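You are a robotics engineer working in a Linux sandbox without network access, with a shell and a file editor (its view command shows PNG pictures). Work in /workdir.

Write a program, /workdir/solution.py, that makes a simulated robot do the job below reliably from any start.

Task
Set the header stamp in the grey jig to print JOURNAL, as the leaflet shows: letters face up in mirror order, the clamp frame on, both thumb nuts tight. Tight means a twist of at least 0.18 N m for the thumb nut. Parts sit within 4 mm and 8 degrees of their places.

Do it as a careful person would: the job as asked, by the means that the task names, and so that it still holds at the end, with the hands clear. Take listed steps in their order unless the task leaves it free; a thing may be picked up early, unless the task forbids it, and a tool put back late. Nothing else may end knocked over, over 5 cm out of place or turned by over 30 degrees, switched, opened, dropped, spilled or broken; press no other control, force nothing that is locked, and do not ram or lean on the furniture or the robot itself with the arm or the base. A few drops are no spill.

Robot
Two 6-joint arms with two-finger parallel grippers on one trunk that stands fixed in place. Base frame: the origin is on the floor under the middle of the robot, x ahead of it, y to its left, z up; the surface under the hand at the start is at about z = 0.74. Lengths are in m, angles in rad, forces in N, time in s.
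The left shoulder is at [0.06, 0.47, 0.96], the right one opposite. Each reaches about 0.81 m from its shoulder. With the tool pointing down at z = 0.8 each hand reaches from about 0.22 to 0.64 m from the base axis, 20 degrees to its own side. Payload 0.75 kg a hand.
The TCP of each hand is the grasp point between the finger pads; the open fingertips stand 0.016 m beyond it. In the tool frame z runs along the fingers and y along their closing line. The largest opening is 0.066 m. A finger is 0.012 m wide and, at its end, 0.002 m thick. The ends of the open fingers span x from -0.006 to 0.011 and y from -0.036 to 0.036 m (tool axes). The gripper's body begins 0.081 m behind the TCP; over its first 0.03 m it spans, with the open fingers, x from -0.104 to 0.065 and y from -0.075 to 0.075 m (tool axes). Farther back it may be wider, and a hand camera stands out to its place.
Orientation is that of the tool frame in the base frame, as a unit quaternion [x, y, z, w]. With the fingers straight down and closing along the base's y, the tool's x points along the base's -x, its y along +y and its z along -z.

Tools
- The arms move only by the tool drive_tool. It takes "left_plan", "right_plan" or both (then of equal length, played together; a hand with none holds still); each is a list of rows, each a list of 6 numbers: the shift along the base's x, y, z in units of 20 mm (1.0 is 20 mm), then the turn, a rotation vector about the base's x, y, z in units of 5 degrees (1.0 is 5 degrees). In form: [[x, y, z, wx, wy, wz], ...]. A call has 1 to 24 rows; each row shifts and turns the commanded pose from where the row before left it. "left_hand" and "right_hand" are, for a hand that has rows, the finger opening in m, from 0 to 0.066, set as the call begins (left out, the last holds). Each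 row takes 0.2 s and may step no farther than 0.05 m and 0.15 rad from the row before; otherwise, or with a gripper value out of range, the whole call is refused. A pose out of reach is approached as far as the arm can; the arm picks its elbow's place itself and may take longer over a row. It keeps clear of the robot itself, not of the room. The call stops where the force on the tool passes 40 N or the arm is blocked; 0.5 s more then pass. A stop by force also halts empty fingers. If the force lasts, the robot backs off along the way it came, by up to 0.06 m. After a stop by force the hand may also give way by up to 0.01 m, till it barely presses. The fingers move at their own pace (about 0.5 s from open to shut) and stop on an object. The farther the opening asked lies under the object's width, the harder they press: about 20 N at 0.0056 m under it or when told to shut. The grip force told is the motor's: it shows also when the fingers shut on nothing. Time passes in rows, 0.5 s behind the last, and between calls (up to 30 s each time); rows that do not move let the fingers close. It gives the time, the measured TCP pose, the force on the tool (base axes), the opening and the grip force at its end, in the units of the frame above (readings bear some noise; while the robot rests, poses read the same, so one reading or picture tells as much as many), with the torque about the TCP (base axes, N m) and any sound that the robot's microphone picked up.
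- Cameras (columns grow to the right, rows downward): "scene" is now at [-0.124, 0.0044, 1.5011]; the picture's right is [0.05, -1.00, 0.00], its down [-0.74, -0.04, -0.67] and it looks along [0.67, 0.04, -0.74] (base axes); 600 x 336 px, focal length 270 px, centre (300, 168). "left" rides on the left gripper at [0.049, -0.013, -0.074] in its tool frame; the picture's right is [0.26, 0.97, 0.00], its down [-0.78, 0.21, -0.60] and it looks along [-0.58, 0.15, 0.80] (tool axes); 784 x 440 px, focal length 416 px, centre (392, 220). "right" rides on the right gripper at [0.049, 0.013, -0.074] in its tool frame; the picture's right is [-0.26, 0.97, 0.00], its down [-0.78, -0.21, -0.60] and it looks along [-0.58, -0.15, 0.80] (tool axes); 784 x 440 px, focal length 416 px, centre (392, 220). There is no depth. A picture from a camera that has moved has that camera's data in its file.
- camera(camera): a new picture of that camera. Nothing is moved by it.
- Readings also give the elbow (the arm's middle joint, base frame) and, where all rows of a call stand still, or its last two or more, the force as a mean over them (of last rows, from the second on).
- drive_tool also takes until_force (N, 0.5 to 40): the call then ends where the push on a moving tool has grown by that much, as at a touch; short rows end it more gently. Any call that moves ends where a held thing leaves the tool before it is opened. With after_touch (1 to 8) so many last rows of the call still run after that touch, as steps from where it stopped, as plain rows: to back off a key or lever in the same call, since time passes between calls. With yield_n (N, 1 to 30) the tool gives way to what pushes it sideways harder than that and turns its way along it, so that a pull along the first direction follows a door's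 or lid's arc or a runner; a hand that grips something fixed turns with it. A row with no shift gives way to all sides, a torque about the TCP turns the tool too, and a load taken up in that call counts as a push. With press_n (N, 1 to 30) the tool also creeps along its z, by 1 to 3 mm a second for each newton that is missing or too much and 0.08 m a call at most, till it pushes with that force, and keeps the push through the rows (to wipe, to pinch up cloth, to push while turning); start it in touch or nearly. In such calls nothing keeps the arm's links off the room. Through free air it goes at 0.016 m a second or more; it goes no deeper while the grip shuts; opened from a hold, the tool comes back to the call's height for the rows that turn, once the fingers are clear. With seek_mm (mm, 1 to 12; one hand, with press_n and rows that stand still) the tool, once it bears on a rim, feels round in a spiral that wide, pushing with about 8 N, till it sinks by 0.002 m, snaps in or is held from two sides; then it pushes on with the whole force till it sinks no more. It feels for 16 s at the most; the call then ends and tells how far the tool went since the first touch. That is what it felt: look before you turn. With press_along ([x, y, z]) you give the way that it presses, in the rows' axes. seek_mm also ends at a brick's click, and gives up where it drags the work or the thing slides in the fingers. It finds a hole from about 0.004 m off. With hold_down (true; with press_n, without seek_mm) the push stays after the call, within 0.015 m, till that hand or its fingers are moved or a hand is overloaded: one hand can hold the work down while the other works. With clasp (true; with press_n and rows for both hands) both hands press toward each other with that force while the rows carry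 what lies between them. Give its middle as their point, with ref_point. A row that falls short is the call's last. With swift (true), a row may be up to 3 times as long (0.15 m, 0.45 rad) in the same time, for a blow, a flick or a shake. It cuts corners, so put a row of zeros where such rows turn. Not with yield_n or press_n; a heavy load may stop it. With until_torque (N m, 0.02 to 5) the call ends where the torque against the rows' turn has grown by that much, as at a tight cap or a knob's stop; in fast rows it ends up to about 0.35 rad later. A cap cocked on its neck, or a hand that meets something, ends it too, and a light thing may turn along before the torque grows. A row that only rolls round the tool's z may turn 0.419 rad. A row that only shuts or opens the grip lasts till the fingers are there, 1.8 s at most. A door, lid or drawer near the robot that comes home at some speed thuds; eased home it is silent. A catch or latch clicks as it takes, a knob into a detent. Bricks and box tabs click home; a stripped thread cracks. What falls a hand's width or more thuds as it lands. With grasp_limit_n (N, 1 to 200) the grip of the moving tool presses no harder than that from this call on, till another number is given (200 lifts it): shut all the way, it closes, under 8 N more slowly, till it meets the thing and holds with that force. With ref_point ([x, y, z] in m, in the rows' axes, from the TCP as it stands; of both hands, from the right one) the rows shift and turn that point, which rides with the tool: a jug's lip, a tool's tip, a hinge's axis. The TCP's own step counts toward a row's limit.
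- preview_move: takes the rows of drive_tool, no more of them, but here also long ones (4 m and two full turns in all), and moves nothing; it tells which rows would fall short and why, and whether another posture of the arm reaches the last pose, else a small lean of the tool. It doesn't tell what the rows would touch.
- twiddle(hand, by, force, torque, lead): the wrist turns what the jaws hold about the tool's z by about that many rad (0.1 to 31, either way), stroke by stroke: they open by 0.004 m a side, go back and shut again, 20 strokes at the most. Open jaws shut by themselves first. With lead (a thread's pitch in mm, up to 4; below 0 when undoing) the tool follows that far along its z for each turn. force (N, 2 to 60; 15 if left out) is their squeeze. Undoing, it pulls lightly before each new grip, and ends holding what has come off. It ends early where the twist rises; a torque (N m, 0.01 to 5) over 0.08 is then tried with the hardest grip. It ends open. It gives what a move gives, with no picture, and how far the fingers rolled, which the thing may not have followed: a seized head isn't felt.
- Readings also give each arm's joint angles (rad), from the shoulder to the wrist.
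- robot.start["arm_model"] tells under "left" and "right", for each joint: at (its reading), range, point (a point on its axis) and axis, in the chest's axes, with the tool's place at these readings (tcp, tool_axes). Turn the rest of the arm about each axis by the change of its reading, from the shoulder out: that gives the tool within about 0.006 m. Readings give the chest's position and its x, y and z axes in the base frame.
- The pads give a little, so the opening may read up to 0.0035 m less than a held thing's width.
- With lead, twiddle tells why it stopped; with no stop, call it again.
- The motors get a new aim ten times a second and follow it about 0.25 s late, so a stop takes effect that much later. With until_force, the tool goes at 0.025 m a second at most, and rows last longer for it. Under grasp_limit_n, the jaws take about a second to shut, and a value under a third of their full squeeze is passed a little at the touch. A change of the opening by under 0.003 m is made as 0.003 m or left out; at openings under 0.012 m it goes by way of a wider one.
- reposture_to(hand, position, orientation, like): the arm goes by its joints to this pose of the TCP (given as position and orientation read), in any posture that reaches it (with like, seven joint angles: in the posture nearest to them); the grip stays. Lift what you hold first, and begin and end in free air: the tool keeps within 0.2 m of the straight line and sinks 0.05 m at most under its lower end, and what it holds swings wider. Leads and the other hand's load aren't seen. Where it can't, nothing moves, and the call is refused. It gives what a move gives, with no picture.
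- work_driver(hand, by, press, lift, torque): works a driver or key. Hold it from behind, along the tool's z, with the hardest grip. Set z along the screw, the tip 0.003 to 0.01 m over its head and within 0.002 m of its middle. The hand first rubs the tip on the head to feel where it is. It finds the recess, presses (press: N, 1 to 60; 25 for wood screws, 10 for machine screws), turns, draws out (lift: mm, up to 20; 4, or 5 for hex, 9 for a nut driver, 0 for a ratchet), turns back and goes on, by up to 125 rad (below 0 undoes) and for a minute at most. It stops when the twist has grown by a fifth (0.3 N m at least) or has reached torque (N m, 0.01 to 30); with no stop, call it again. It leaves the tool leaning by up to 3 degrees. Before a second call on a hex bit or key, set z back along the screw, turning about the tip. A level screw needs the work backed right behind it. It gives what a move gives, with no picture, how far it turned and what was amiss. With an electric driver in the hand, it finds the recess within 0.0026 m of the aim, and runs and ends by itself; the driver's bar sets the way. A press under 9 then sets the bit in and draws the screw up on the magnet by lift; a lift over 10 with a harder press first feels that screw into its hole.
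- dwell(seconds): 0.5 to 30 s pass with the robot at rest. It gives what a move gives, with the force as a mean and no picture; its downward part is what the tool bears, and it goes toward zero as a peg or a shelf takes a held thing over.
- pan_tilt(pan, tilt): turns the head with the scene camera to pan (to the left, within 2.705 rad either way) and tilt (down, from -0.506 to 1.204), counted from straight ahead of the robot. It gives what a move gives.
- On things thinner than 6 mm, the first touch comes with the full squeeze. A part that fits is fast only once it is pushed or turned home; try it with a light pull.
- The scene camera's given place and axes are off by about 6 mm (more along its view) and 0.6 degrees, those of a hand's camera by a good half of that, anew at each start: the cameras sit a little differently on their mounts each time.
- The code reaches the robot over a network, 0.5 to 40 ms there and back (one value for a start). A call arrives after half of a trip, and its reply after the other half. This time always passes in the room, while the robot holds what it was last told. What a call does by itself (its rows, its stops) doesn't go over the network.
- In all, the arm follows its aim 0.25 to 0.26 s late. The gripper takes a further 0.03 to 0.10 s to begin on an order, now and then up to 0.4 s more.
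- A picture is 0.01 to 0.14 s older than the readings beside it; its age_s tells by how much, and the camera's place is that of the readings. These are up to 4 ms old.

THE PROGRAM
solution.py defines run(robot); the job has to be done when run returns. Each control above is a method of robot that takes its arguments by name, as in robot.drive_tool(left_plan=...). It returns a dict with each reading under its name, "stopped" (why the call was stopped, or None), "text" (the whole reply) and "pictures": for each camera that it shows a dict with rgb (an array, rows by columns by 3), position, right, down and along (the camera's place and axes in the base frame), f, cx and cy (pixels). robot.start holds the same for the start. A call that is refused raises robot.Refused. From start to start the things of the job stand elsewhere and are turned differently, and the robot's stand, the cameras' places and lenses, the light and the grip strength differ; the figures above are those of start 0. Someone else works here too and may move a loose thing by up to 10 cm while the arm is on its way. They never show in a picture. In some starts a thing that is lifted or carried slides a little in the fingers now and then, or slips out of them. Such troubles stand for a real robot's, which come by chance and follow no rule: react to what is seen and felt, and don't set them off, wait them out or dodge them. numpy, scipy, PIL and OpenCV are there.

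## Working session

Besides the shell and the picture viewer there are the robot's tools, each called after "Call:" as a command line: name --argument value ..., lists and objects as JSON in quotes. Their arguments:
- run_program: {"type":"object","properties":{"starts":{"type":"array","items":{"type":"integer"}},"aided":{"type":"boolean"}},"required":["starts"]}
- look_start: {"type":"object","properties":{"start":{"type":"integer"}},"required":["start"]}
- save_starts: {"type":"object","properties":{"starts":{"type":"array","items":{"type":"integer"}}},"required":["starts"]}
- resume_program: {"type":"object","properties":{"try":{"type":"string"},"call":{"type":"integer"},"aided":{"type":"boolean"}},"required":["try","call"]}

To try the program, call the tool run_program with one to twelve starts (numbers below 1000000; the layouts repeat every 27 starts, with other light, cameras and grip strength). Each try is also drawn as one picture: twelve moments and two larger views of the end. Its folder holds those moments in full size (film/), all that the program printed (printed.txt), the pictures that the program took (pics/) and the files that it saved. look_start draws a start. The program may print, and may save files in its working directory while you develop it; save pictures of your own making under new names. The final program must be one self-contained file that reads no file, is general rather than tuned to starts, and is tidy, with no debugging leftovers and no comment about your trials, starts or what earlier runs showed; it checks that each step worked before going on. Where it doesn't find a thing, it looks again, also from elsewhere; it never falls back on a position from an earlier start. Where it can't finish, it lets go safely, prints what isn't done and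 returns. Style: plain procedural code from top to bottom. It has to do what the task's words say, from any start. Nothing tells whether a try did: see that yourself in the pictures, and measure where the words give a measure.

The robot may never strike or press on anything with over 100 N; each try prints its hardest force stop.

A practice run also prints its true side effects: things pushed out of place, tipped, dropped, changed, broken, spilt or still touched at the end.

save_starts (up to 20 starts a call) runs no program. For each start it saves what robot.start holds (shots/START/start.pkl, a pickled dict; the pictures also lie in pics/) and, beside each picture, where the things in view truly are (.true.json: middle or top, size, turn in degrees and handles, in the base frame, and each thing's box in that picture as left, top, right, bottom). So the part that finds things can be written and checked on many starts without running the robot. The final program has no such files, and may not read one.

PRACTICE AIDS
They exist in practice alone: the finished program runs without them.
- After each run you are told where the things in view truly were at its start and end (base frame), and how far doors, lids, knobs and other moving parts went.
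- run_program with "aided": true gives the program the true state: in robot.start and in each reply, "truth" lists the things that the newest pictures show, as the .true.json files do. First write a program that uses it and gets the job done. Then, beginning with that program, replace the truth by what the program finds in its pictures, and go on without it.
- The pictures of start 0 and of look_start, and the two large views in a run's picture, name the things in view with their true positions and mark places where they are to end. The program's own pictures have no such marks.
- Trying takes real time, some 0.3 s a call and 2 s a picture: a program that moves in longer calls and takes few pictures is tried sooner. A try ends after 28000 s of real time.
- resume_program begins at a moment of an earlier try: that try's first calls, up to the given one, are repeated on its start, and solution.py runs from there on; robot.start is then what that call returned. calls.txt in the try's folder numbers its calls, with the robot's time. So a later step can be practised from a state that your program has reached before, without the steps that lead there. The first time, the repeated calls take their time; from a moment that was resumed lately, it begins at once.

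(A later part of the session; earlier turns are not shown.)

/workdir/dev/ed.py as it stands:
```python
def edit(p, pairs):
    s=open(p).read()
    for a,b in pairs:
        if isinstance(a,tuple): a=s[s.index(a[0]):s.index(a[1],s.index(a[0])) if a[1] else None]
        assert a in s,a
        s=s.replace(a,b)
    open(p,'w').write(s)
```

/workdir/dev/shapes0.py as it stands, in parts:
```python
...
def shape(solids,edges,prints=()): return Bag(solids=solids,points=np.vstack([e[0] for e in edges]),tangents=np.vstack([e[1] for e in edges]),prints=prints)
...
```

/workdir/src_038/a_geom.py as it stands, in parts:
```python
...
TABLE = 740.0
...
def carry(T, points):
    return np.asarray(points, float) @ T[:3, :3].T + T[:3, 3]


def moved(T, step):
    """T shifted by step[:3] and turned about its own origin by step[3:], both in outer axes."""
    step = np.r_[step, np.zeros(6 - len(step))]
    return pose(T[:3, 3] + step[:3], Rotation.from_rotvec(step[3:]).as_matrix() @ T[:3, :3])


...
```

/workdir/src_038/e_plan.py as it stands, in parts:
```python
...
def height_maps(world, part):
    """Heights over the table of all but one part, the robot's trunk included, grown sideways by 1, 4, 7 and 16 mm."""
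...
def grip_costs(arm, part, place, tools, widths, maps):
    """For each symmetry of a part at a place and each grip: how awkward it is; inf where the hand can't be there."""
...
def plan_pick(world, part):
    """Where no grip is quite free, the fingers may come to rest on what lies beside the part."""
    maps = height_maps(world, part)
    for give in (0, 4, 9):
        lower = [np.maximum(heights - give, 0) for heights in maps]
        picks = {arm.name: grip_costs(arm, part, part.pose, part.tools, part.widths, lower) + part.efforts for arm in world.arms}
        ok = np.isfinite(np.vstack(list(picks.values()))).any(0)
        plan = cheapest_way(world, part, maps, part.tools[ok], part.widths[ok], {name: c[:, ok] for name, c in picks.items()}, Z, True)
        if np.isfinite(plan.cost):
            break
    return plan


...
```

```bash
cd /workdir && awk '/PART first nut/{f=1} f' runs/038_start149/log.txt | grep -v "miss .* elbow\|travel\|stamp left\|stamp right" | cut -c1-230 | head -170
```

```text
[297 602s] PART first nut real 1030s cpu 144s
[297 602s]  plan first nut left cost 8.0 final False w 25.5 tool in part [-0.1  0.1 20.1] z [ 0.01 -0.01 -1.  ] x [-0.8  0.6 -0. ] to 320.0 55.0 740.0 0.0 0.0 0.0 lean 0
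[299 610s]   refind first nut True score 0.80 alike 0.72 n 139 moved -0.3 0.9 -0.3 -0.1 0.0 -0.0 | truth-est [ 4.  -0.3 -0.3] yaw 65.0 tilt 0
[299 610s]  SEATED first nut False 72.2 336.3 -52.2 -0.1 -0.1 -0.1 in stamp 72.9 244.1 -0.2 -0.1 -0.1 -0.1
[300 612s]    line_up True -1.2 0.5 -1.2 0.2 0.0 -0.2 z 3.8
[301 612s]    sink -1.3 0.6 -0.7 0.1 0.2 -0.2 in stamp 71.5 244.7 -0.9 0.1 0.1 -0.4
[302 613s]    fingers 0 -> 24.1 force 33.0
[302 613s]  plan left left cost 8.0 final False w 25.5 tool in part [-0.8  0.7 19. ] z [ 0.01 -0.01 -1.  ] x [-0.8  0.6 -0. ] to 320.0 55.0 740.0 0.0 0.0 0.0 lean 0
[304 619s]   grip True score 0.70 alike 0.00 n 92 moved 0.3 -0.1 0.6 1.2 1.8 0.0 gap 24.1 | truth-est [3.1 0.1 0.1] yaw 65.9 tilt 0
[305 620s]    line_up True 0.8 -0.9 1.5 -0.1 -0.1 -0.2 z 5.0
[306 621s]    sink 0.6 -0.1 2.9 -0.2 -0.2 -0.3 in stamp -191.0 35.2 0.4 -0.2 -0.2 -0.4
[307 622s]    fingers 40.5 -> 40.0 force 0.0
[309 626s]    fingers 66.0 -> 66.1 force 0.0
[310 626s]   refind first nut True score 0.67 alike 0.76 n 139 moved -0.1 -0.2 -0.4 0.0 0.2 -0.0 | truth-est [ 3.5  0.2 -0.5] yaw 65.3 tilt 0
[310 626s]  SEATED first nut False -191.4 126.8 -52.0 -0.2 0.0 -0.4 in stamp -191.1 35.0 -0.0 -0.2 0.0 -0.4
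[310 626s] PART first nut real 1065s cpu 148s
[310 626s]  plan first nut right cost 1.0 final True w 25.5 tool in part [-0.3 -1.9 20.8] z [ 0.03  0.17 -0.98] x [-0.2 -1.  -0.2] to 511.9 -72.0 792.0 0.0 0.0 40.1 lean 0
[313 635s]   refind first nut True score 0.79 alike 0.75 n 140 moved -0.1 -1.1 -0.9 -0.2 0.3 -0.0 | truth-est [3.6 1.3 0.4] yaw 65.3 tilt 0
[313 635s]  SEATED first nut False -191.4 125.6 -52.9 -0.4 0.3 -0.4 in stamp -191.2 33.9 -0.9 -0.4 0.3 -0.4
[314 637s]    line_up True -0.7 0.6 -0.5 -0.3 0.0 0.3 z 3.1
[315 638s]    sink -0.8 0.1 -1.1 -0.3 0.0 0.3 in stamp -192.0 34.0 -2.0 -0.7 0.3 -0.2
[316 638s]    fingers 0 -> 24.1 force 33.2
[316 638s]  plan right right cost 0.8 final True w 25.5 tool in part [-0.4 -2.1 18. ] z [ 0.03  0.17 -0.99] x [-0.2 -1.  -0.2] to 511.9 -72.0 792.0 0.0 0.0 -39.9 lean 0
[317 642s]    ! drive_tool stopped in row 7 (right hand): the held thing left the tool; the commanded pose is now the measured one stopped in row 7 (right hand): the held thing left the tool; the commanded pose is now the measured
[331 678s]   noticed first nut FALLEN 267.7 53.0 750.0 178.3 -0.1 -5.4 lean 176 | truth-est [4.7 1.2 2.5] yaw 71.2 tilt 180
[331 678s]  SEATED first nut False -244.0 125.1 -42.0 178.3 0.1 -5.4 in stamp -243.7 33.5 10.0 178.3 -0.3 -5.4
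[331 678s] PART first nut real 1143s cpu 172s
[331 678s]  plan first nut NONE
[382 821s]   noticed first nut FALLEN 495.6 -492.0 758.5 38.3 104.3 103.6 lean 90 | truth-est [-227.8  541.1  -12.4] yaw -19.7 tilt 180
[382 821s]  SEATED first nut False -16.3 -420.0 -33.5 38.1 104.3 103.5 in stamp -17.4 -512.1 18.5 38.4 104.2 103.5
[382 821s] PART first nut real 1352s cpu 226s
[382 821s]  plan first nut right cost 10.8 final False w 25.5 tool in part [ 0.   8.7 18.6] z [-0.   -0.79 -0.62] x [ 0.   0.6 -0.8] to 363.1 -5.0 741.7 0.0 13.0 0.0 lean 13
[384 831s]   refind first nut False score 0.37 alike 0.65 n 122 moved -14.4 23.3 -1.4 3.1 2.3 163.0 | truth-est [-203.7  526.2  -11.4] yaw -2.6 tilt 180
[481 1083s]   noticed first nut FALLEN 269.6 52.9 753.1 -0.0 -180.0 -0.0 lean 180 | truth-est [ 2.5  1.1 -0.6] yaw 86.3 tilt 180
[481 1083s]  SEATED first nut False -242.6 124.8 -38.9 0.3 -180.0 -0.0 in stamp -242.2 33.6 13.1 -0.3 -180.0 -0.0
[481 1083s] PART first nut real 1725s cpu 320s
[481 1083s]  plan first nut left cost 48.9 final False w 25.5 tool in part [-3.5  6.1 -4.6] z [ 0.32 -0.56  0.77] x [ 0.4 -0.7 -0.6] to 365.0 1.5 752.7 69.3 69.3 -69.3 lean 90
[484 1095s]   refind first nut True score 0.73 alike 0.38 n 166 moved 0.5 1.0 -0.1 -1.6 1.2 0.0 | truth-est [ 2.1  0.3 -0.5] yaw 15.8 tilt 180
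[484 1095s]  SEATED first nut False -242.1 125.8 -39.0 0.3 -178.7 2.5 in stamp -241.7 34.5 13.0 -0.3 -178.7 2.5
[485 1097s]    line_up True 0.3 -0.9 1.5 -0.1 -0.2 -0.1 z 17.0
[486 1098s]    sink -0.8 0.0 -1.2 -0.1 -0.1 -0.1 in stamp -242.5 34.6 11.8 -0.5 -178.8 2.7
[487 1099s]    fingers 0 -> 24.9 force 32.6
[487 1099s]  plan left left cost 46.0 final False w 25.5 tool in part [-3.4  5.9 -2.9] z [ 0.32 -0.56  0.77] x [ 0.4 -0.7 -0.6] to 365.0 1.5 752.7 87.8 23.5 -23.5 lean 90
[490 1108s]   grip True score 0.57 alike 0.00 n 107 moved -0.3 3.7 0.7 7.7 -0.1 0.9 gap 24.9 | truth-est [ 2.9 -3.6  0.8] yaw -63.7 tilt 88
[490 1108s]  plan left left cost 44.9 final False w 25.5 tool in part [-2.4  5.2  2.3] z [ 0.35 -0.62  0.7 ] x [ 0.4 -0.6 -0.7] to 365.0 1.5 752.7 87.8 23.5 -23.5 lean 90
[492 1118s]   grip True score 0.60 alike 0.00 n 125 moved -0.1 0.7 0.1 0.7 -0.0 0.2 gap 24.9 | truth-est [ 3.5 -5.3 -1.6] yaw -55.1 tilt 93
[493 1119s]    line_up True 0.8 0.9 0.7 -0.0 0.1 -0.1 z 17.7
[494 1120s]    sink 0.4 0.3 4.4 -0.5 0.1 0.2 in stamp -146.6 -17.9 14.6 87.3 23.5 -23.6
[495 1121s]    fingers 40.5 -> 40.9 force 0.7
[497 1125s]    fingers 66.0 -> 65.8 force 0.0
[503 1140s]   noticed first nut FALLEN 359.8 -3.0 752.7 88.2 -0.5 -0.5 lean 88 | truth-est [3.3 0.5 0.1] yaw 89.7 tilt 90
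[503 1140s]  SEATED first nut False -152.6 68.9 -39.3 88.2 -0.4 -0.7 in stamp -152.3 -22.6 12.7 88.2 -0.7 -0.7
[503 1140s] PART first nut real 1813s cpu 344s
[503 1140s]  plan first nut right cost 10.7 final False w 25.5 tool in part [ 1.5  8.3 18.9] z [-0.13 -0.75 -0.64] x [-0.1 -0.6  0.8] to 363.1 -5.0 741.7 20.4 0.0 178.8 lean 13
[505 1153s]   refind first nut True score 0.79 alike 0.73 n 140 moved 0.1 1.4 -0.3 1.0 -0.0 -0.0 | truth-est [ 3.1 -0.9  0.5] yaw 89.7 tilt 90
[505 1153s]  SEATED first nut False -152.4 70.3 -39.5 89.2 -0.4 -0.7 in stamp -152.2 -21.3 12.5 89.2 -0.7 -0.7
[506 1155s]    line_up True 0.4 0.4 1.1 0.0 -0.2 -0.3 z 16.5
[507 1156s]    sink 0.1 0.0 0.6 -0.0 -0.1 -0.3 in stamp -152.1 -21.3 13.1 89.2 -1.0 -0.9
[508 1156s]    fingers 0 -> 24.6 force 33.4
[508 1156s]  plan right right cost 8.8 final False w 25.5 tool in part [ 1.3  7.7 19.9] z [-0.13 -0.76 -0.64] x [-0.1 -0.6  0.8] to 363.1 -5.0 741.7 11.3 9.5 99.5 lean 13
[511 1164s]   grip True score 0.75 alike 0.00 n 106 moved 0.1 0.1 0.7 -0.2 1.7 0.1 gap 24.6 | truth-est [1.7 0.4 1. ] yaw 55.4 tilt 15
[512 1166s]    line_up True -0.1 0.5 0.2 -0.1 -0.0 -0.3 z 6.7
[513 1167s]    sink -0.0 0.7 1.5 -0.1 0.2 -0.1 in stamp -149.0 -24.0 0.7 11.5 9.7 99.2
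[514 1168s]    fingers 40.5 -> 40.6 force 0.1
[516 1172s]    fingers 66.0 -> 65.8 force 0.0
[517 1172s]   noticed first nut  362.3 -4.5 739.6 -0.0 0.0 -0.0 lean 0 | truth-est [ 1.7  0.5 -0.1] yaw -25.0 tilt 0
[517 1172s]  SEATED first nut False -150.0 67.4 -52.4 -0.0 0.0 -0.2 in stamp -149.8 -24.1 -0.4 -0.0 0.0 -0.2
[517 1172s] PART first nut real 1856s cpu 351s
[517 1172s]  plan first nut right cost 1.0 final True w 25.5 tool in part [-0.8 -2.1 20.9] z [ 0.07  0.2  -0.98] x [-0.3 -0.9 -0.2] to 512.3 -71.9 792.0 0.0 0.0 40.2 lean 0
[519 1180s]   refind first nut True score 0.83 alike 0.66 n 140 moved -0.5 0.3 -0.5 -0.2 0.1 0.0 | truth-est [2.2 0.2 0.4] yaw -25.0 tilt 0
[519 1180s]  SEATED first nut False -150.5 67.7 -52.9 -0.2 0.1 -0.2 in stamp -150.3 -23.9 -0.9 -0.2 0.1 -0.2
[520 1184s]    line_up True -0.3 1.2 0.5 -0.4 0.1 0.0 z 3.1
[521 1184s]    sink -0.5 1.2 0.4 -0.2 -0.0 0.0 in stamp -150.8 -22.6 -0.4 -0.5 0.1 -0.2
[522 1185s]    fingers 0 -> 24.6 force 32.5
[522 1185s]  plan right right cost 0.8 final True w 25.5 tool in part [-0.8 -2.2 18.8] z [ 0.07  0.2  -0.98] x [-0.3 -0.9 -0.2] to 512.3 -71.9 792.0 0.0 0.0 -29.8 lean 0
[524 1189s]   grip True score 0.73 alike 0.00 n 100 moved -0.7 -0.8 0.2 -1.0 1.9 -0.0 gap 24.6 | truth-est [ 3.5  0.2 -1.1] yaw -26.3 tilt 2
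[525 1191s]    line_up True 0.5 0.4 -0.6 -0.4 0.4 0.1 z 61.0
[526 1192s]    sink 2.3 1.5 6.1 0.4 -0.5 -0.2 in stamp 2.3 -90.6 57.1 0.6 -0.4 -30.2
[527 1196s]    swing 16 [2.5 0.  0. ] in stamp -0.3 -92.6 52.7 0.6 -0.5 -30.1
[528 1197s]    fingers 40.5 -> 40.3 force 0.1
[530 1200s]    fingers 66.0 -> 66.1 force 0.0
[531 1200s]   refind first nut True score 0.63 alike 0.91 n 139 moved -0.2 0.0 -0.3 -0.2 0.3 0.0 | truth-est [ 3.1  0.4 -0.9] yaw -31.1 tilt 0
[531 1200s]  SEATED first nut True -0.4 -0.4 0.4 0.4 -0.3 -30.1 in stamp -0.4 -92.5 52.4 0.4 -0.3 -30.1
[531 1200s] PART first nut real 1899s cpu 355s
[533 1203s]    fingers 38.0 -> 38.1 force 0.1
[534 1204s]    fingers 38.0 -> 38.1 force 0.0
[540 1213s]    line_up True 0.5 -0.1 1.0 -0.2 0.2 0.1 z 57.0
[541 1214s]    fingers 0 -> 24.9 force 33.4
[542 1219s]    roll 5.70 True q5 2.84 twist 0.05 gap 24.1 pads [ -0.2 -91.5  53.6]
[543 1220s]    fingers 38.0 -> 38.1 force 0.1
[547 1228s]    line_up True -0.4 -0.5 -1.7 -0.3 0.2 -0.2 z 57.0
[548 1229s]    fingers 0 -> 24.1 force 33.0
[549 1233s]    ! drive_tool stopped in row 9 (right hand): the torque grew by the amount asked; the commanded pose is now the measured one stopped in row 9 (right hand): the torque grew by the amount asked; the commanded pose is n
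[549 1233s]    roll 5.70 False q5 0.39 twist -0.10 gap 24.1 pads [  0.2 -91.8  52.8]
[550 1234s]    fingers 38.0 -> 38.1 force 0.0
[555 1242s]    line_up True -0.5 0.5 -1.7 -0.1 0.1 -0.0 z 57.0
[556 1243s]    fingers 0 -> 24.1 force 32.8
[557 1244s]    roll 0.07 True q5 0.44 twist 0.06 gap 24.1 pads [  0.2 -91.7  55.3]
[558 1244s]    roll 0.07 True q5 0.51 twist 0.05 gap 24.1 pads [  0.1 -91.8  55.3]
[559 1245s]    roll 0.07 True q5 0.57 twist 0.08 gap 24.1 pads [  0.2 -91.9  55.2]
[560 1246s]    roll 0.07 True q5 0.64 twist 0.06 gap 24.1 pads [  0.1 -91.8  55.2]
[561 1247s]    roll 0.07 True q5 0.70 twist 0.09 gap 24.1 pads [  0.2 -91.9  55.1]
[562 1249s]    fingers 38.0 -> 38.1 force 0.0
[567 1257s]    line_up True -0.1 1.1 -0.5 0.3 -0.0 0.1 z 57.0
[568 1258s]    fingers 0 -> 24.6 force 33.3
[569 1264s]    roll 5.70 True q5 2.84 twist 0.08 gap 24.1 pads [  0.3 -91.3  52.9]
[570 1264s]    fingers 38.0 -> 38.1 force 0.0
[574 1272s]    line_up True 0.2 -0.1 0.5 -0.0 0.0 -0.2 z 57.0
[575 1273s]    fingers 0 -> 24.1 force 33.2
[576 1278s]    roll 5.70 True q5 2.84 twist -0.00 gap 24.1 pads [  0.2 -91.8  53.1]
[577 1280s]    fingers 38.0 -> 38.1 force 0.1
[580 1286s]    line_up True -0.7 0.8 0.5 -0.0 -0.1 -0.1 z 57.0
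[581 1287s]    fingers 0 -> 24.4 force 32.8
[582 1292s]    roll 5.70 True q5 2.84 twist 0.02 gap 24.1 pads [  0.2 -91.5  53.5]
[583 1293s]    fingers 38.0 -> 38.1 force 0.4
[586 1299s]    line_up True -0.3 -0.4 -1.6 -0.1 0.1 -0.2 z 57.0
[587 1300s]    fingers 0 -> 24.4 force 33.1
[588 1304s]    roll 5.70 True q5 2.85 twist 0.08 gap 24.1 pads [ -0.  -92.4  52.1]
[589 1306s]    fingers 38.0 -> 38.1 force 0.1
[593 1314s]    line_up True 0.7 -0.0 -0.0 -0.0 0.0 -0.2 z 57.0
[594 1315s]    fingers 0 -> 24.4 force 33.5
[595 1320s]    roll 5.70 True q5 2.82 twist 0.21 gap 24.1 pads [  0.3 -91.3  52.6]
[596 1322s]    fingers 38.0 -> 38.1 force 0.0
[599 1328s]    line_up True -0.0 0.2 0.5 0.3 -0.0 -0.0 z 57.0
[600 1329s]    fingers 0 -> 24.4 force 32.9
[601 1330s]    ! drive_tool stopped in row 2 (right hand): the torque grew by the amount asked; the commanded pose is now the measured one stopped in row 2 (right hand): the torque grew by the amount asked; the commanded pose is n
[601 1330s]    roll 5.70 False q5 -2.76 twist 0.01 gap 18.8 pads [  6.8 -89.7  60.5]
[602 1331s]    ! drive_tool stopped in row 1 (right hand): the held thing left the tool; the commanded pose is now the measured one stopped in row 1 (right hand): the held thing left the tool; the commanded pose is now the measure
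[604 1334s]    line_up True 0.8 -0.5 0.2 0.1 0.1 -0.3 z 57.0
[605 1340s]    fingers 0 -> 30.0 force 33.2
[606 1340s]    roll 0.07 True q5 -2.65 twist -0.60 gap 29.1 pads [  1.8 -93.6  55.9]
[607 1341s]    roll 0.07 True q5 -2.58 twist -0.49 gap 27.7 pads [  1.  -93.3  55.5]
[608 1342s]    roll 0.07 True q5 -2.57 twist 0.00 gap 24.1 pads [  1.  -91.7  56.2]
[609 1343s]    roll 0.07 True q5 -2.52 twist 0.17 gap 24.1 pads [  1.7 -91.6  55.7]
[610 1343s]    roll 0.07 True q5 -2.44 twist 0.02 gap 23.8 pads [  2.1 -92.1  55.5]
[611 1345s]    fingers 38.0 -> 38.1 force 0.2
[614 1349s]    line_up True -0.6 -0.8 -1.3 -0.3 0.5 -0.1 z 57.0
[615 1350s]    fingers 0 -> 24.9 force 32.8
[616 1351s]    roll 0.07 True q5 -2.41 twist 0.34 gap 25.2 pads [ -0.2 -92.2  55.9]
[617 1352s]    roll 0.07 True q5 -2.34 twist 0.22 gap 25.2 pads [  0.4 -92.2  55.8]
[618 1353s]    roll 0.07 True q5 -2.27 twist 0.27 gap 25.2 pads [  0.2 -92.1  55.7]
[619 1354s]    roll 0.07 True q5 -2.20 twist 0.20 gap 25.2 pads [  0.1 -92.1  55.5]
[620 1354s]    roll 0.07 True q5 -2.13 twist 0.06 gap 24.9 pads [ -0.2 -92.   55.4]
[621 1356s]    fingers 38.0 -> 37.8 force 0.2
[624 1360s]    line_up True -0.6 -1.1 -1.0 -0.0 -0.0 -0.1 z 57.0
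[625 1361s]    fingers 0 -> 24.9 force 33.5
[626 1362s]    roll 0.07 True q5 -2.09 twist 0.09 gap 24.9 pads [ -0.7 -92.3  56.2]
[627 1363s]    roll 0.07 True q5 -2.03 twist 0.31 gap 24.6 pads [ -0.5 -92.3  56.1]
[628 1363s]    roll 0.07 True q5 -1.98 twist 0.36 gap 24.6 pads [ -0.3 -92.3  56.1]
[629 1364s]    roll 0.07 True q5 -1.91 twist 0.40 gap 24.9 pads [ -0.3 -92.6  56.1]
[630 1365s]    roll 0.07 True q5 -1.85 twist 0.43 gap 24.9 pads [  0.1 -92.9  56.2]
[631 1366s]    fingers 38.0 -> 37.8 force 0.1
[634 1370s]    line_up True -1.1 -0.3 -1.1 -0.3 0.4 0.1 z 57.0
[635 1371s]    fingers 0 -> 25.2 force 33.4
[636 1372s]    roll 0.07 True q5 -1.83 twist 0.22 gap 25.2 pads [ -0.7 -92.   55.1]
[637 1373s]    roll 0.07 True q5 -1.75 twist 0.26 gap 25.2 pads [ -1.6 -91.5  55.1]
[638 1373s]    roll 0.07 True q5 -1.68 twist 0.22 gap 25.5 pads [ -1.4 -91.2  54.3]
[639 1374s]    roll 0.07 True q5 -1.62 twist 0.24 gap 25.2 pads [ -2.4 -91.   55.1]
[640 1375s]    roll 0.07 True q5 -1.54 twist 0.03 gap 25.2 pads [ -2.7 -90.5  55.1]
[641 1376s]    fingers 38.0 -> 38.1 force 0.1
[645 1382s]    line_up True -0.0 -0.6 -1.2 -0.2 0.4 -0.5 z 57.0
[646 1383s]    fingers 0 -> 24.9 force 32.8
[647 1384s]    roll 0.07 True q5 -1.48 twist 0.05 gap 24.6 pads [  0.1 -93.9  55.3]
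[648 1384s]    roll 0.07 True q5 -1.43 twist 0.19 gap 24.6 pads [  0.3 -93.8  55.1]
[649 1385s]    roll 0.07 True q5 -1.37 twist 0.18 gap 24.6 pads [  0.3 -93.3  54.6]
[650 1386s]    roll 0.07 True q5 -1.31 twist 0.27 gap 24.6 pads [  0.1 -93.2  54.5]
[651 1387s]    roll 0.07 True q5 -1.24 twist 0.24 gap 24.9 pads [  0.2 -93.4  54.4]
[651 1387s]  TWIST 0.30
[652 1388s]    fingers 38.0 -> 37.8 force 0.0
[654 1392s]    fingers 66.0 -> 65.8 force 0.0
```

```bash
cd /workdir && python3 - <<'E'
import sys; sys.path.insert(0,'dev')
from ed import edit
edit('src/e_plan.py',[
('''    maps = height_maps(world, part)
    for give in (0, 4, 9):''','''    maps, sunk = height_maps(world, part), TABLE - carry(part.pose, part.shape.points)[:, 2].min()
    place = moved(part.pose, max(0.0, sunk) * Z)
    for give in (0, 4, 9):'''),
('grip_costs(arm, part, part.pose, part.tools, part.widths, lower)','grip_costs(arm, part, place, part.tools, part.widths, lower)'),
])
E
python3 build.py dev
```

```text
1904 lines
```

Call:
run_program --starts '[167,172,166,175,181,182,164,171,178,162,163,169]' --aided true

```text
start 167: the program ran to its end; ended at 975 s after 531 calls; force stops 0; side effects: none; picture: runs/039_start167/film.png
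truly, at the start (base frame, m): letter block middle [0.349, 0.314, 0.76], turned -70.0 degrees; letter block middle [0.458, -0.13, 0.76], turned -94.0 degrees; letter block middle [0.524, -0.136, 0.76], turned -94.0 degrees; letter block middle [0.454, -0.18, 0.76], turned -94.0 degrees; letter block middle [0.411, 0.337, 0.76], turned -70.0 degrees; letter block middle [0.332, 0.361, 0.76], turned -70.0 degrees; letter block middle [0.394, 0.384, 0.76], turned -70.0 degrees; clamp frame middle [0.555, 0.113, 0.758], turned -91.0 degrees; thumb nut middle [0.374, 0.092, 0.746], turned 177.0 degrees; thumb nut middle [0.618, -0.062, 0.746], turned -117.0 degrees; marble pen stand middle [0.475, -0.64, 0.764], turned -90.0 degrees; fountain pen cap middle [0.428, -0.46, 0.777], turned -90.0 degrees; nib section middle [0.485, -0.46, 0.784], turned 90.0 degrees; fountain pen cap middle [0.428, -0.415, 0.777], turned -90.0 degrees; nib section middle [0.485, -0.415, 0.784], turned 90.0 degrees; nib holder middle [0.455, -0.415, 0.767], turned -90.0 degrees
truly, at the end (base frame, m): letter block middle [0.465, 0.069, 0.786], turned -90.0 degrees; letter block middle [0.465, 0.084, 0.786], turned -90.0 degrees; letter block middle [0.465, 0.101, 0.786], turned -90.0 degrees; letter block middle [0.465, 0.118, 0.786], turned -90.0 degrees; letter block middle [0.465, 0.134, 0.786], turned -90.0 degrees; letter block middle [0.465, 0.152, 0.786], turned -90.0 degrees; letter block middle [0.465, 0.167, 0.786], turned -90.0 degrees; clamp frame middle [0.465, 0.119, 0.782], turned -90.0 degrees; thumb nut middle [0.465, 0.212, 0.792], turned -36.0 degrees; thumb nut middle [0.465, 0.028, 0.792], turned -144.0 degrees; fountain pen cap middle [0.428, -0.415, 0.777],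 turned -90.0 degrees; fountain pen cap middle [0.428, -0.37, 0.777], turned -90.0 degrees; fountain pen cap middle [0.428, -0.46, 0.777], turned -90.0 degrees; teal type tray middle [0.372, 0.349, 0.745], turned -70.0 degrees; nib section middle [0.485, -0.415, 0.784], turned 90.0 degrees; nib section middle [0.485, -0.37, 0.784], turned 90.0 degrees
JOURNAL is set, the frame is on and both nuts are tight.

start 172: the program ran to its end; ended at 843 s after 468 calls; force stops 0; side effects: none; picture: runs/039_start172/film.png
truly, at the start (base frame, m): letter block middle [0.419, 0.194, 0.76], turned -91.0 degrees; letter block middle [0.539, -0.186, 0.76], turned -88.0 degrees; letter block middle [0.605, -0.183, 0.76], turned -88.0 degrees; letter block middle [0.541, -0.235, 0.76], turned -88.0 degrees; letter block middle [0.485, 0.194, 0.76], turned -91.0 degrees; letter block middle [0.419, 0.244, 0.76], turned -91.0 degrees; letter block middle [0.485, 0.244, 0.76], turned -91.0 degrees; clamp frame middle [0.596, 0.009, 0.758], turned -101.0 degrees; thumb nut middle [0.597, 0.194, 0.746], turned 107.0 degrees; thumb nut middle [0.259, -0.09, 0.746], turned -151.0 degrees; fountain pen cap middle [0.428, -0.56, 0.777], turned -90.0 degrees; nib section middle [0.485, -0.56, 0.784], turned 90.0 degrees; fountain pen cap middle [0.428, -0.515, 0.777], turned -90.0 degrees; nib section middle [0.485, -0.515, 0.784], turned 90.0 degrees; marble pen stand middle [0.475, -0.74, 0.764], turned -90.0 degrees; teal type tray middle [0.452, 0.219, 0.745], turned -91.0 degrees
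truly, at the end (base frame, m): letter block middle [0.465, -0.031, 0.786], turned -90.0 degrees; letter block middle [0.464, -0.016, 0.786], turned -90.0 degrees; letter block middle [0.464, 0.001, 0.786], turned -90.0 degrees; letter block middle [0.465, 0.018, 0.786], turned -90.0 degrees; letter block middle [0.464, 0.034, 0.786], turned -90.0 degrees; letter block middle [0.465, 0.052, 0.786], turned -90.0 degrees; letter block middle [0.465, 0.068, 0.786], turned -90.0 degrees; clamp frame middle [0.465, 0.02, 0.782], turned -90.0 degrees; thumb nut middle [0.465, 0.112, 0.792], turned 77.0 degrees; thumb nut middle [0.465, -0.072, 0.792], turned -43.0 degrees; fountain pen cap middle [0.428, -0.47, 0.777], turned -90.0 degrees; fountain pen cap middle [0.428, -0.515, 0.777], turned -90.0 degrees; nib section middle [0.485, -0.47, 0.784], turned 90.0 degrees; fountain pen cap middle [0.428, -0.56, 0.777], turned -90.0 degrees; nib section middle [0.485, -0.515, 0.784], turned 90.0 degrees; nib holder middle [0.455, -0.515, 0.767], turned -90.0 degrees
JOURNAL is set, the frame is on and both nuts are tight.

start 166: the program ran to its end; ended at 900 s after 508 calls; force stops 0; side effects: none; picture: runs/039_start166/film.png
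truly, at the start (base frame, m): letter block middle [0.375, 0.237, 0.76], turned -104.0 degrees; letter block middle [0.401, -0.205, 0.76], turned -75.0 degrees; letter block middle [0.464, -0.187, 0.76], turned -75.0 degrees; letter block middle [0.414, -0.253, 0.76], turned -75.0 degrees; letter block middle [0.439, 0.221, 0.76], turned -104.0 degrees; letter block middle [0.387, 0.286, 0.76], turned -104.0 degrees; letter block middle [0.451, 0.27, 0.76], turned -104.0 degrees; clamp frame middle [0.57, 0.02, 0.758], turned -90.0 degrees; thumb nut middle [0.386, 0.069, 0.746], turned -141.0 degrees; thumb nut middle [0.67, -0.172, 0.746], turned 131.0 degrees; teal type tray middle [0.413, 0.253, 0.745], turned -104.0 degrees; header stamp block middle [0.465, 0.02, 0.772], turned -90.0 degrees; blue type tray middle [0.439, -0.22, 0.745], turned -75.0 degrees; frame rest middle [0.57, 0.02, 0.747], turned -90.0 degrees; header stamp leaflet middle [0.766, 0.142, 0.873], turned -77.0 degrees
truly, at the end (base frame, m): letter block middle [0.465, -0.015, 0.786], turned -90.0 degrees; letter block middle [0.465, 0.003, 0.786], turned -90.0 degrees; letter block middle [0.465, 0.019, 0.786], turned -90.0 degrees; letter block middle [0.465, 0.035, 0.786], turned -90.0 degrees; letter block middle [0.465, 0.053, 0.786], turned -90.0 degrees; letter block middle [0.465, 0.069, 0.786], turned -90.0 degrees; clamp frame middle [0.465, 0.02, 0.782], turned -90.0 degrees; thumb nut middle [0.465, -0.072, 0.792], turned -177.0 degrees; thumb nut middle [0.465, 0.112, 0.792], turned -85.0 degrees; fountain pen cap middle [0.428, -0.47, 0.777], turned -90.0 degrees; fountain pen cap middle [0.428, -0.515, 0.777], turned -90.0 degrees; nib section middle [0.485, -0.47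, 0.784], turned 90.0 degrees; nib section middle [0.485, -0.515, 0.784], turned 90.0 degrees; fountain pen cap middle [0.428, -0.56, 0.777], turned -90.0 degrees; nib holder middle [0.455, -0.515, 0.767], turned -90.0 degrees; teal type tray middle [0.413, 0.253, 0.745], turned -104.0 degrees
JOURNAL is set, the frame is on and both nuts are tight.

start 175: the program ran to its end; ended at 907 s after 501 calls; force stops 0; side effects: none; picture: runs/039_start175/film.png
truly, at the start (base frame, m): letter block middle [0.395, 0.258, 0.76], turned -95.0 degrees; letter block middle [0.392, -0.152, 0.76], turned -105.0 degrees; letter block middle [0.456, -0.168, 0.76], turned -105.0 degrees; letter block middle [0.379, -0.2, 0.76], turned -105.0 degrees; letter block middle [0.461, 0.252, 0.76], turned -95.0 degrees; letter block middle [0.399, 0.308, 0.76], turned -95.0 degrees; letter block middle [0.465, 0.302, 0.76], turned -95.0 degrees; clamp frame middle [0.595, 0.035, 0.758], turned -88.0 degrees; thumb nut middle [0.617, -0.168, 0.746], turned 98.0 degrees; thumb nut middle [0.613, -0.268, 0.746], turned 47.0 degrees; header stamp block middle [0.465, 0.02, 0.772], turned -90.0 degrees; blue type tray middle [0.417, -0.184, 0.745], turned -105.0 degrees; teal type tray middle [0.43, 0.28, 0.745], turned -95.0 degrees; frame rest middle [0.595, 0.035, 0.747], turned -88.0 degrees
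truly, at the end (base frame, m): letter block middle [0.465, -0.015, 0.786], turned -90.0 degrees; letter block middle [0.465, 0.035, 0.786], turned -90.0 degrees; letter block middle [0.465, 0.053, 0.786], turned -90.0 degrees; letter block middle [0.464, 0.069, 0.786], turned -90.0 degrees; clamp frame middle [0.465, 0.02, 0.782], turned -90.0 degrees; thumb nut middle [0.465, -0.072, 0.792], turned 138.0 degrees; thumb nut middle [0.465, 0.112, 0.792], turned -172.0 degrees; fountain pen cap middle [0.428, -0.47, 0.777], turned -90.0 degrees; fountain pen cap middle [0.428, -0.515, 0.777], turned -90.0 degrees; nib section middle [0.485, -0.47, 0.784], turned 90.0 degrees; nib section middle [0.485, -0.515, 0.784], turned 90.0 degrees; fountain pen cap middle [0.428, -0.56, 0.777], turned -90.0 degrees; teal type tray middle [0.43, 0.28, 0.745], turned -95.0 degrees; nib holder middle [0.455, -0.515, 0.767], turned -90.0 degrees; nib section middle [0.485, -0.56, 0.784], turned 90.0 degrees; blue type tray middle [0.417, -0.184, 0.745], turned -105.0 degrees
JOURNAL is set, the frame is on and both nuts are tight.

start 181: the program ran to its end; ended at 810 s after 460 calls; force stops 0; side effects: none; picture: runs/039_start181/film.png
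truly, at the start (base frame, m): letter block middle [0.463, 0.263, 0.76], turned -73.0 degrees; letter block middle [0.325, -0.178, 0.76], turned -95.0 degrees; letter block middle [0.391, -0.183, 0.76], turned -95.0 degrees; letter block middle [0.321, -0.228, 0.76], turned -95.0 degrees; letter block middle [0.526, 0.282, 0.76], turned -73.0 degrees; letter block middle [0.448, 0.311, 0.76], turned -73.0 degrees; letter block middle [0.511, 0.33, 0.76], turned -73.0 degrees; clamp frame middle [0.563, 0.034, 0.758], turned -85.0 degrees; thumb nut middle [0.672, 0.271, 0.746], turned -56.0 degrees; thumb nut middle [0.641, 0.054, 0.746], turned -146.0 degrees; header stamp block middle [0.465, 0.02, 0.772], turned -90.0 degrees; blue type tray middle [0.356, -0.206, 0.745], turned -95.0 degrees; frame rest middle [0.563, 0.034, 0.747], turned -85.0 degrees; teal type tray middle [0.487, 0.297, 0.745], turned -73.0 degrees
truly, at the end (base frame, m): letter block middle [0.465, -0.031, 0.786], turned -90.0 degrees; letter block middle [0.465, -0.016, 0.786], turned -90.0 degrees; letter block middle [0.465, 0.001, 0.786], turned -90.0 degrees; letter block middle [0.465, 0.018, 0.786], turned -90.0 degrees; letter block middle [0.465, 0.034, 0.786], turned -90.0 degrees; letter block middle [0.465, 0.051, 0.786], turned -90.0 degrees; letter block middle [0.465, 0.069, 0.786], turned -90.0 degrees; clamp frame middle [0.465, 0.02, 0.782], turned -90.0 degrees; thumb nut middle [0.465, -0.072, 0.792], turned -121.0 degrees; thumb nut middle [0.465, 0.112, 0.792], turned -130.0 degrees; fountain pen cap middle [0.428, -0.47, 0.777], turned -90.0 degrees; fountain pen cap middle [0.428, -0.515, 0.777], turned -90.0 degrees; nib section middle [0.485, -0.47, 0.784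], turned 90.0 degrees; nib section middle [0.485, -0.515, 0.784], turned 90.0 degrees; fountain pen cap middle [0.428, -0.56, 0.777], turned -90.0 degrees; nib holder middle [0.455, -0.515, 0.767], turned -90.0 degrees
JOURNAL is set, the frame is on and both nuts are tight.

start 182: the program ran to its end; ended at 1156 s after 636 calls; force stops 0; side effects: none; picture: runs/039_start182/film.png
truly, at the start (base frame, m): letter block middle [0.51, 0.267, 0.76], turned -95.0 degrees; letter block middle [0.5, -0.172, 0.76], turned -90.0 degrees; letter block middle [0.566, -0.172, 0.76], turned -90.0 degrees; letter block middle [0.5, -0.222, 0.76], turned -90.0 degrees; letter block middle [0.576, 0.261, 0.76], turned -95.0 degrees; letter block middle [0.514, 0.317, 0.76], turned -95.0 degrees; letter block middle [0.58, 0.311, 0.76], turned -95.0 degrees; clamp frame middle [0.593, 0.027, 0.758], turned -90.0 degrees; thumb nut middle [0.39, 0.149, 0.746], turned 34.0 degrees; thumb nut middle [0.661, -0.282, 0.746], turned 16.0 degrees; header stamp block middle [0.515, 0.02, 0.772], turned -90.0 degrees; blue type tray middle [0.533, -0.197, 0.745], turned -90.0 degrees; frame rest middle [0.593, 0.027, 0.747], turned -90.0 degrees; teal type tray middle [0.545, 0.289, 0.745], turned -95.0 degrees; fountain pen cap middle [0.478, -0.47, 0.777], turned -90.0 degrees; nib section middle [0.535, -0.47, 0.784], turned 90.0 degrees
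truly, at the end (base frame, m): letter block middle [0.514, -0.016, 0.786], turned -90.0 degrees; letter block middle [0.514, 0.018, 0.786], turned -90.0 degrees; letter block middle [0.515, 0.051, 0.786], turned -90.0 degrees; letter block middle [0.515, 0.067, 0.786], turned -90.0 degrees; clamp frame middle [0.514, 0.019, 0.782], turned -90.0 degrees; thumb nut middle [0.514, -0.072, 0.792], turned 141.0 degrees; thumb nut middle [0.514, 0.112, 0.792], turned -17.0 degrees; fountain pen cap middle [0.478, -0.47, 0.777], turned -90.0 degrees; fountain pen cap middle [0.478, -0.515, 0.777], turned -90.0 degrees; nib section middle [0.535, -0.47, 0.784], turned 90.0 degrees; fountain pen cap middle [0.478, -0.56, 0.777], turned -90.0 degrees; nib section middle [0.535, -0.515, 0.784], turned 90.0 degrees; nib holder middle [0.505, -0.515, 0.767], turned -90.0 degrees; nib section middle [0.535, -0.56, 0.784], turned 90.0 degrees; teal type tray middle [0.545, 0.289, 0.745], turned -95.0 degrees; blue type tray middle [0.533, -0.197, 0.745], turned -90.0 degrees
JOURNAL is set, the frame is on and both nuts are tight.

start 164: the program ran to its end; ended at 594 s after 326 calls; force stops 0; side effects: none; picture: runs/039_start164/film.png
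truly, at the start (base frame, m): letter block middle [0.516, 0.21, 0.76], turned -71.0 degrees; letter block middle [0.517, -0.272, 0.76], turned -105.0 degrees; letter block middle [0.58, -0.288, 0.76], turned -105.0 degrees; letter block middle [0.504, -0.32, 0.76], turned -105.0 degrees; letter block middle [0.578, 0.232, 0.76], turned -71.0 degrees; letter block middle [0.499, 0.257, 0.76], turned -71.0 degrees; letter block middle [0.562, 0.279, 0.76], turned -71.0 degrees; clamp frame middle [0.615, -0.02, 0.758], turned -79.0 degrees; thumb nut middle [0.662, 0.248, 0.746], turned -87.0 degrees; thumb nut middle [0.435, -0.07, 0.746], turned -176.0 degrees; header stamp block middle [0.515, -0.03, 0.772], turned -90.0 degrees; frame rest middle [0.615, -0.02, 0.747], turned -79.0 degrees; teal type tray middle [0.539, 0.245, 0.745], turned -71.0 degrees; blue type tray middle [0.542, -0.304, 0.745], turned -105.0 degrees
truly, at the end (base frame, m): letter block middle [0.515, -0.08, 0.786], turned -90.0 degrees; letter block middle [0.515, -0.062, 0.786], turned -90.0 degrees; letter block middle [0.515, -0.045, 0.786], turned -90.0 degrees; letter block middle [0.367, -0.001, 0.757], turned -90.0 degrees; letter block middle [0.578, 0.232, 0.76], turned -71.0 degrees; letter block middle [0.499, 0.257, 0.76], turned -71.0 degrees; letter block middle [0.562, 0.279, 0.76], turned -71.0 degrees; clamp frame middle [0.615, -0.02, 0.758], turned -79.0 degrees; thumb nut middle [0.435, -0.07, 0.746], turned -176.0 degrees; fountain pen cap middle [0.478, -0.52, 0.777], turned -90.0 degrees; fountain pen cap middle [0.478, -0.565, 0.777], turned -90.0 degrees; nib section middle [0.535, -0.52, 0.784], turned 90.0 degrees; nib section middle [0.535, -0.565, 0.784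], turned 90.0 degrees; nib holder middle [0.505, -0.565, 0.767], turned -90.0 degrees; blue type tray middle [0.542, -0.304, 0.745], turned -105.0 degrees; nib section middle [0.535, -0.61, 0.784], turned 90.0 degrees
Not done: R, N, A, L, frame, first nut, second nut

start 171: the program ran to its end; ended at 559 s after 300 calls; force stops 0; side effects: none; picture: runs/039_start171/film.png
truly, at the start (base frame, m): letter block middle [0.493, 0.182, 0.76], turned -80.0 degrees; letter block middle [0.466, -0.248, 0.76], turned -87.0 degrees; letter block middle [0.532, -0.245, 0.76], turned -87.0 degrees; letter block middle [0.469, -0.298, 0.76], turned -87.0 degrees; letter block middle [0.558, 0.193, 0.76], turned -80.0 degrees; letter block middle [0.484, 0.231, 0.76], turned -80.0 degrees; letter block middle [0.549, 0.243, 0.76], turned -80.0 degrees; clamp frame middle [0.61, -0.024, 0.758], turned -83.0 degrees; thumb nut middle [0.647, 0.207, 0.746], turned -46.0 degrees; thumb nut middle [0.697, -0.153, 0.746], turned -58.0 degrees; teal type tray middle [0.521, 0.212, 0.745], turned -80.0 degrees; header stamp block middle [0.515, -0.03, 0.772], turned -90.0 degrees; blue type tray middle [0.501, -0.271, 0.745], turned -87.0 degrees; frame rest middle [0.61, -0.024, 0.747], turned -83.0 degrees
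truly, at the end (base frame, m): letter block middle [0.514, -0.08, 0.786], turned -90.0 degrees; letter block middle [0.514, -0.065, 0.786], turned -90.0 degrees; letter block middle [0.375, -0.079, 0.757], turned 120.0 degrees; letter block middle [0.469, -0.298, 0.76], turned -87.0 degrees; letter block middle [0.558, 0.193, 0.76], turned -80.0 degrees; letter block middle [0.484, 0.231, 0.76], turned -80.0 degrees; letter block middle [0.549, 0.243, 0.76], turned -80.0 degrees; clamp frame middle [0.61, -0.024, 0.758], turned -83.0 degrees; thumb nut middle [0.647, 0.207, 0.746], turned -46.0 degrees; fountain pen cap middle [0.478, -0.52, 0.777], turned -90.0 degrees; fountain pen cap middle [0.478, -0.565, 0.777], turned -90.0 degrees; nib section middle [0.535, -0.52, 0.784], turned 90.0 degrees; blue type tray middle [0.501, -0.271, 0.745], turned -87.0 degrees; nib section middle [0.535, -0.565, 0.784], turned 90.0 degrees; nib holder middle [0.505, -0.565, 0.767], turned -90.0 degrees; nib section middle [0.535, -0.61, 0.784], turned 90.0 degrees
Not done: U, R, N, A, L, frame, first nut, second nut

start 178: the program ran to its end; ended at 923 s after 529 calls; force stops 0; side effects: none; picture: runs/039_start178/film.png
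truly, at the start (base frame, m): letter block middle [0.352, 0.121, 0.76], turned -61.0 degrees; letter block middle [0.428, -0.305, 0.76], turned -113.0 degrees; letter block middle [0.489, -0.331, 0.76], turned -113.0 degrees; letter block middle [0.409, -0.351, 0.76], turned -113.0 degrees; letter block middle [0.409, 0.153, 0.76], turned -61.0 degrees; letter block middle [0.327, 0.165, 0.76], turned -61.0 degrees; letter block middle [0.385, 0.197, 0.76], turned -61.0 degrees; clamp frame middle [0.543, -0.061, 0.758], turned -91.0 degrees; thumb nut middle [0.559, 0.115, 0.746], turned -129.0 degrees; thumb nut middle [0.609, -0.14, 0.746], turned -110.0 degrees; teal type tray middle [0.368, 0.159, 0.745], turned -61.0 degrees; header stamp block middle [0.465, -0.08, 0.772], turned -90.0 degrees; frame rest middle [0.543, -0.061, 0.747], turned -91.0 degrees
truly, at the end (base frame, m): letter block middle [0.465, -0.098, 0.786], turned -90.0 degrees; letter block middle [0.465, -0.082, 0.786], turned -90.0 degrees; letter block middle [0.465, -0.048, 0.786], turned -90.0 degrees; letter block middle [0.465, -0.031, 0.786], turned -90.0 degrees; clamp frame middle [0.466, -0.08, 0.782], turned -90.0 degrees; thumb nut middle [0.465, -0.172, 0.792], turned -9.0 degrees; thumb nut middle [0.465, 0.012, 0.792], turned -104.0 degrees; blue type tray middle [0.449, -0.341, 0.745], turned -113.0 degrees; fountain pen cap middle [0.428, -0.57, 0.777], turned -90.0 degrees; nib section middle [0.485, -0.57, 0.784], turned 90.0 degrees; fountain pen cap middle [0.428, -0.615, 0.777], turned -90.0 degrees; teal type tray middle [0.368, 0.159, 0.745], turned -61.0 degrees; nib holder middle [0.455, -0.615, 0.767], turned -90.0 degrees; fountain pen cap middle [0.428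, -0.66, 0.777], turned -90.0 degrees; nib section middle [0.485, -0.66, 0.784], turned 90.0 degrees; header stamp block middle [0.465, -0.08, 0.772], turned -90.0 degrees
JOURNAL is set, the frame is on and both nuts are tight.

start 162: the program ran to its end; ended at 907 s after 512 calls; force stops 0; side effects: none; picture: runs/039_start162/film.png
truly, at the start (base frame, m): letter block middle [0.38, 0.144, 0.76], turned -86.0 degrees; letter block middle [0.395, -0.24, 0.76], turned -95.0 degrees; letter block middle [0.461, -0.245, 0.76], turned -95.0 degrees; letter block middle [0.391, -0.29, 0.76], turned -95.0 degrees; letter block middle [0.446, 0.148, 0.76], turned -86.0 degrees; letter block middle [0.377, 0.194, 0.76], turned -86.0 degrees; letter block middle [0.443, 0.198, 0.76], turned -86.0 degrees; clamp frame middle [0.584, -0.006, 0.758], turned -90.0 degrees; thumb nut middle [0.606, 0.24, 0.746], turned 144.0 degrees; thumb nut middle [0.385, -0.163, 0.746], turned -84.0 degrees; header stamp block middle [0.465, -0.03, 0.772], turned -90.0 degrees; teal type tray middle [0.412, 0.171, 0.745], turned -86.0 degrees; blue type tray middle [0.426, -0.267, 0.745], turned -95.0 degrees; frame rest middle [0.584, -0.006, 0.747], turned -90.0 degrees; header stamp leaflet middle [0.768, -0.087, 0.873], turned -78.0 degrees
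truly, at the end (base frame, m): letter block middle [0.465, -0.08, 0.786], turned -90.0 degrees; letter block middle [0.465, -0.065, 0.786], turned -90.0 degrees; letter block middle [0.465, -0.048, 0.786], turned -90.0 degrees; letter block middle [0.465, -0.031, 0.786], turned -90.0 degrees; letter block middle [0.465, -0.015, 0.786], turned -90.0 degrees; letter block middle [0.465, 0.002, 0.786], turned -90.0 degrees; letter block middle [0.465, 0.019, 0.786], turned -91.0 degrees; clamp frame middle [0.465, -0.03, 0.782], turned -90.0 degrees; thumb nut middle [0.465, -0.122, 0.792], turned -98.0 degrees; thumb nut middle [0.465, 0.062, 0.792], turned -52.0 degrees; fountain pen cap middle [0.428, -0.52, 0.777], turned -90.0 degrees; nib section middle [0.485, -0.52, 0.784], turned 90.0 degrees; fountain pen cap middle [0.428, -0.565, 0.777], turned -90.0 degrees; blue type tray middle [0.426, -0.267, 0.745], turned -95.0 degrees; nib section middle [0.485, -0.565, 0.784], turned 90.0 degrees; nib holder middle [0.455, -0.565, 0.767], turned -90.0 degrees
JOURNAL is set, the frame is on and both nuts are tight.

start 163: the program ran to its end; ended at 833 s after 466 calls; force stops 0; side effects: none; picture: runs/039_start163/film.png
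truly, at the start (base frame, m): letter block middle [0.488, 0.257, 0.76], turned -97.0 degrees; letter block middle [0.375, -0.215, 0.76], turned -103.0 degrees; letter block middle [0.439, -0.23, 0.76], turned -103.0 degrees; letter block middle [0.363, -0.264, 0.76], turned -103.0 degrees; letter block middle [0.554, 0.248, 0.76], turned -97.0 degrees; letter block middle [0.495, 0.306, 0.76], turned -97.0 degrees; letter block middle [0.56, 0.298, 0.76], turned -97.0 degrees; clamp frame middle [0.551, 0.005, 0.758], turned -98.0 degrees; thumb nut middle [0.638, -0.131, 0.746], turned 76.0 degrees; header stamp block middle [0.465, 0.02, 0.772], turned -90.0 degrees; teal type tray middle [0.524, 0.277, 0.745], turned -97.0 degrees; blue type tray middle [0.401, -0.247, 0.745], turned -103.0 degrees; frame rest middle [0.551, 0.005, 0.747], turned -98.0 degrees
truly, at the end (base frame, m): letter block middle [0.464, 0.002, 0.786], turned -90.0 degrees; letter block middle [0.464, 0.018, 0.786], turned -90.0 degrees; letter block middle [0.464, 0.035, 0.786], turned -90.0 degrees; letter block middle [0.464, 0.052, 0.786], turned -90.0 degrees; letter block middle [0.464, 0.068, 0.786], turned -90.0 degrees; clamp frame middle [0.465, 0.019, 0.782], turned -90.0 degrees; thumb nut middle [0.465, -0.072, 0.792], turned 30.0 degrees; thumb nut middle [0.464, 0.112, 0.792], turned -142.0 degrees; fountain pen cap middle [0.428, -0.47, 0.777], turned -90.0 degrees; fountain pen cap middle [0.428, -0.515, 0.777], turned -90.0 degrees; nib section middle [0.485, -0.47, 0.784], turned 90.0 degrees; nib section middle [0.485, -0.515, 0.784], turned 90.0 degrees; fountain pen cap middle [0.428, -0.56, 0.777], turned -90.0 degrees; nib holder middle [0.455, -0.515,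 0.767], turned -90.0 degrees; blue type tray middle [0.401, -0.247, 0.745], turned -103.0 degrees; nib section middle [0.485, -0.56, 0.784], turned 90.0 degrees
JOURNAL is set, the frame is on and both nuts are tight.

start 169: the program ran to its end; ended at 986 s after 529 calls; force stops 0; side effects: none; picture: runs/039_start169/film.png
truly, at the start (base frame, m): letter block middle [0.338, 0.256, 0.76], turned -104.0 degrees; letter block middle [0.369, -0.183, 0.76], turned -91.0 degrees; letter block middle [0.435, -0.184, 0.76], turned -91.0 degrees; letter block middle [0.368, -0.233, 0.76], turned -91.0 degrees; letter block middle [0.402, 0.24, 0.76], turned -104.0 degrees; letter block middle [0.351, 0.305, 0.76], turned -104.0 degrees; letter block middle [0.415, 0.288, 0.76], turned -104.0 degrees; clamp frame middle [0.565, -0.005, 0.758], turned -90.0 degrees; thumb nut middle [0.549, -0.287, 0.746], turned -35.0 degrees; header stamp block middle [0.465, 0.02, 0.772], turned -90.0 degrees; teal type tray middle [0.376, 0.272, 0.745], turned -104.0 degrees; blue type tray middle [0.402, -0.208, 0.745], turned -91.0 degrees; frame rest middle [0.565, -0.005, 0.747], turned -90.0 degrees
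truly, at the end (base frame, m): letter block middle [0.464, -0.03, 0.786], turned -90.0 degrees; letter block middle [0.464, -0.015, 0.786], turned -90.0 degrees; letter block middle [0.464, 0.002, 0.786], turned -90.0 degrees; letter block middle [0.464, 0.019, 0.786], turned -90.0 degrees; letter block middle [0.464, 0.035, 0.786], turned -90.0 degrees; letter block middle [0.464, 0.052, 0.786], turned -90.0 degrees; letter block middle [0.464, 0.068, 0.786], turned -90.0 degrees; clamp frame middle [0.465, 0.02, 0.782], turned -90.0 degrees; thumb nut middle [0.465, -0.072, 0.792], turned 83.0 degrees; thumb nut middle [0.465, 0.112, 0.792], turned 137.0 degrees; fountain pen cap middle [0.428, -0.47, 0.777], turned -90.0 degrees; fountain pen cap middle [0.428, -0.515, 0.777], turned -90.0 degrees; nib section middle [0.485, -0.47, 0.784], turned 90.0 degrees; teal type tray middle [0.376, 0.272, 0.745], turned -104.0 degrees; nib section middle [0.485, -0.515, 0.784], turned 90.0 degrees; fountain pen cap middle [0.428, -0.56, 0.777], turned -90.0 degrees
JOURNAL is set, the frame is on and both nuts are tight.
```

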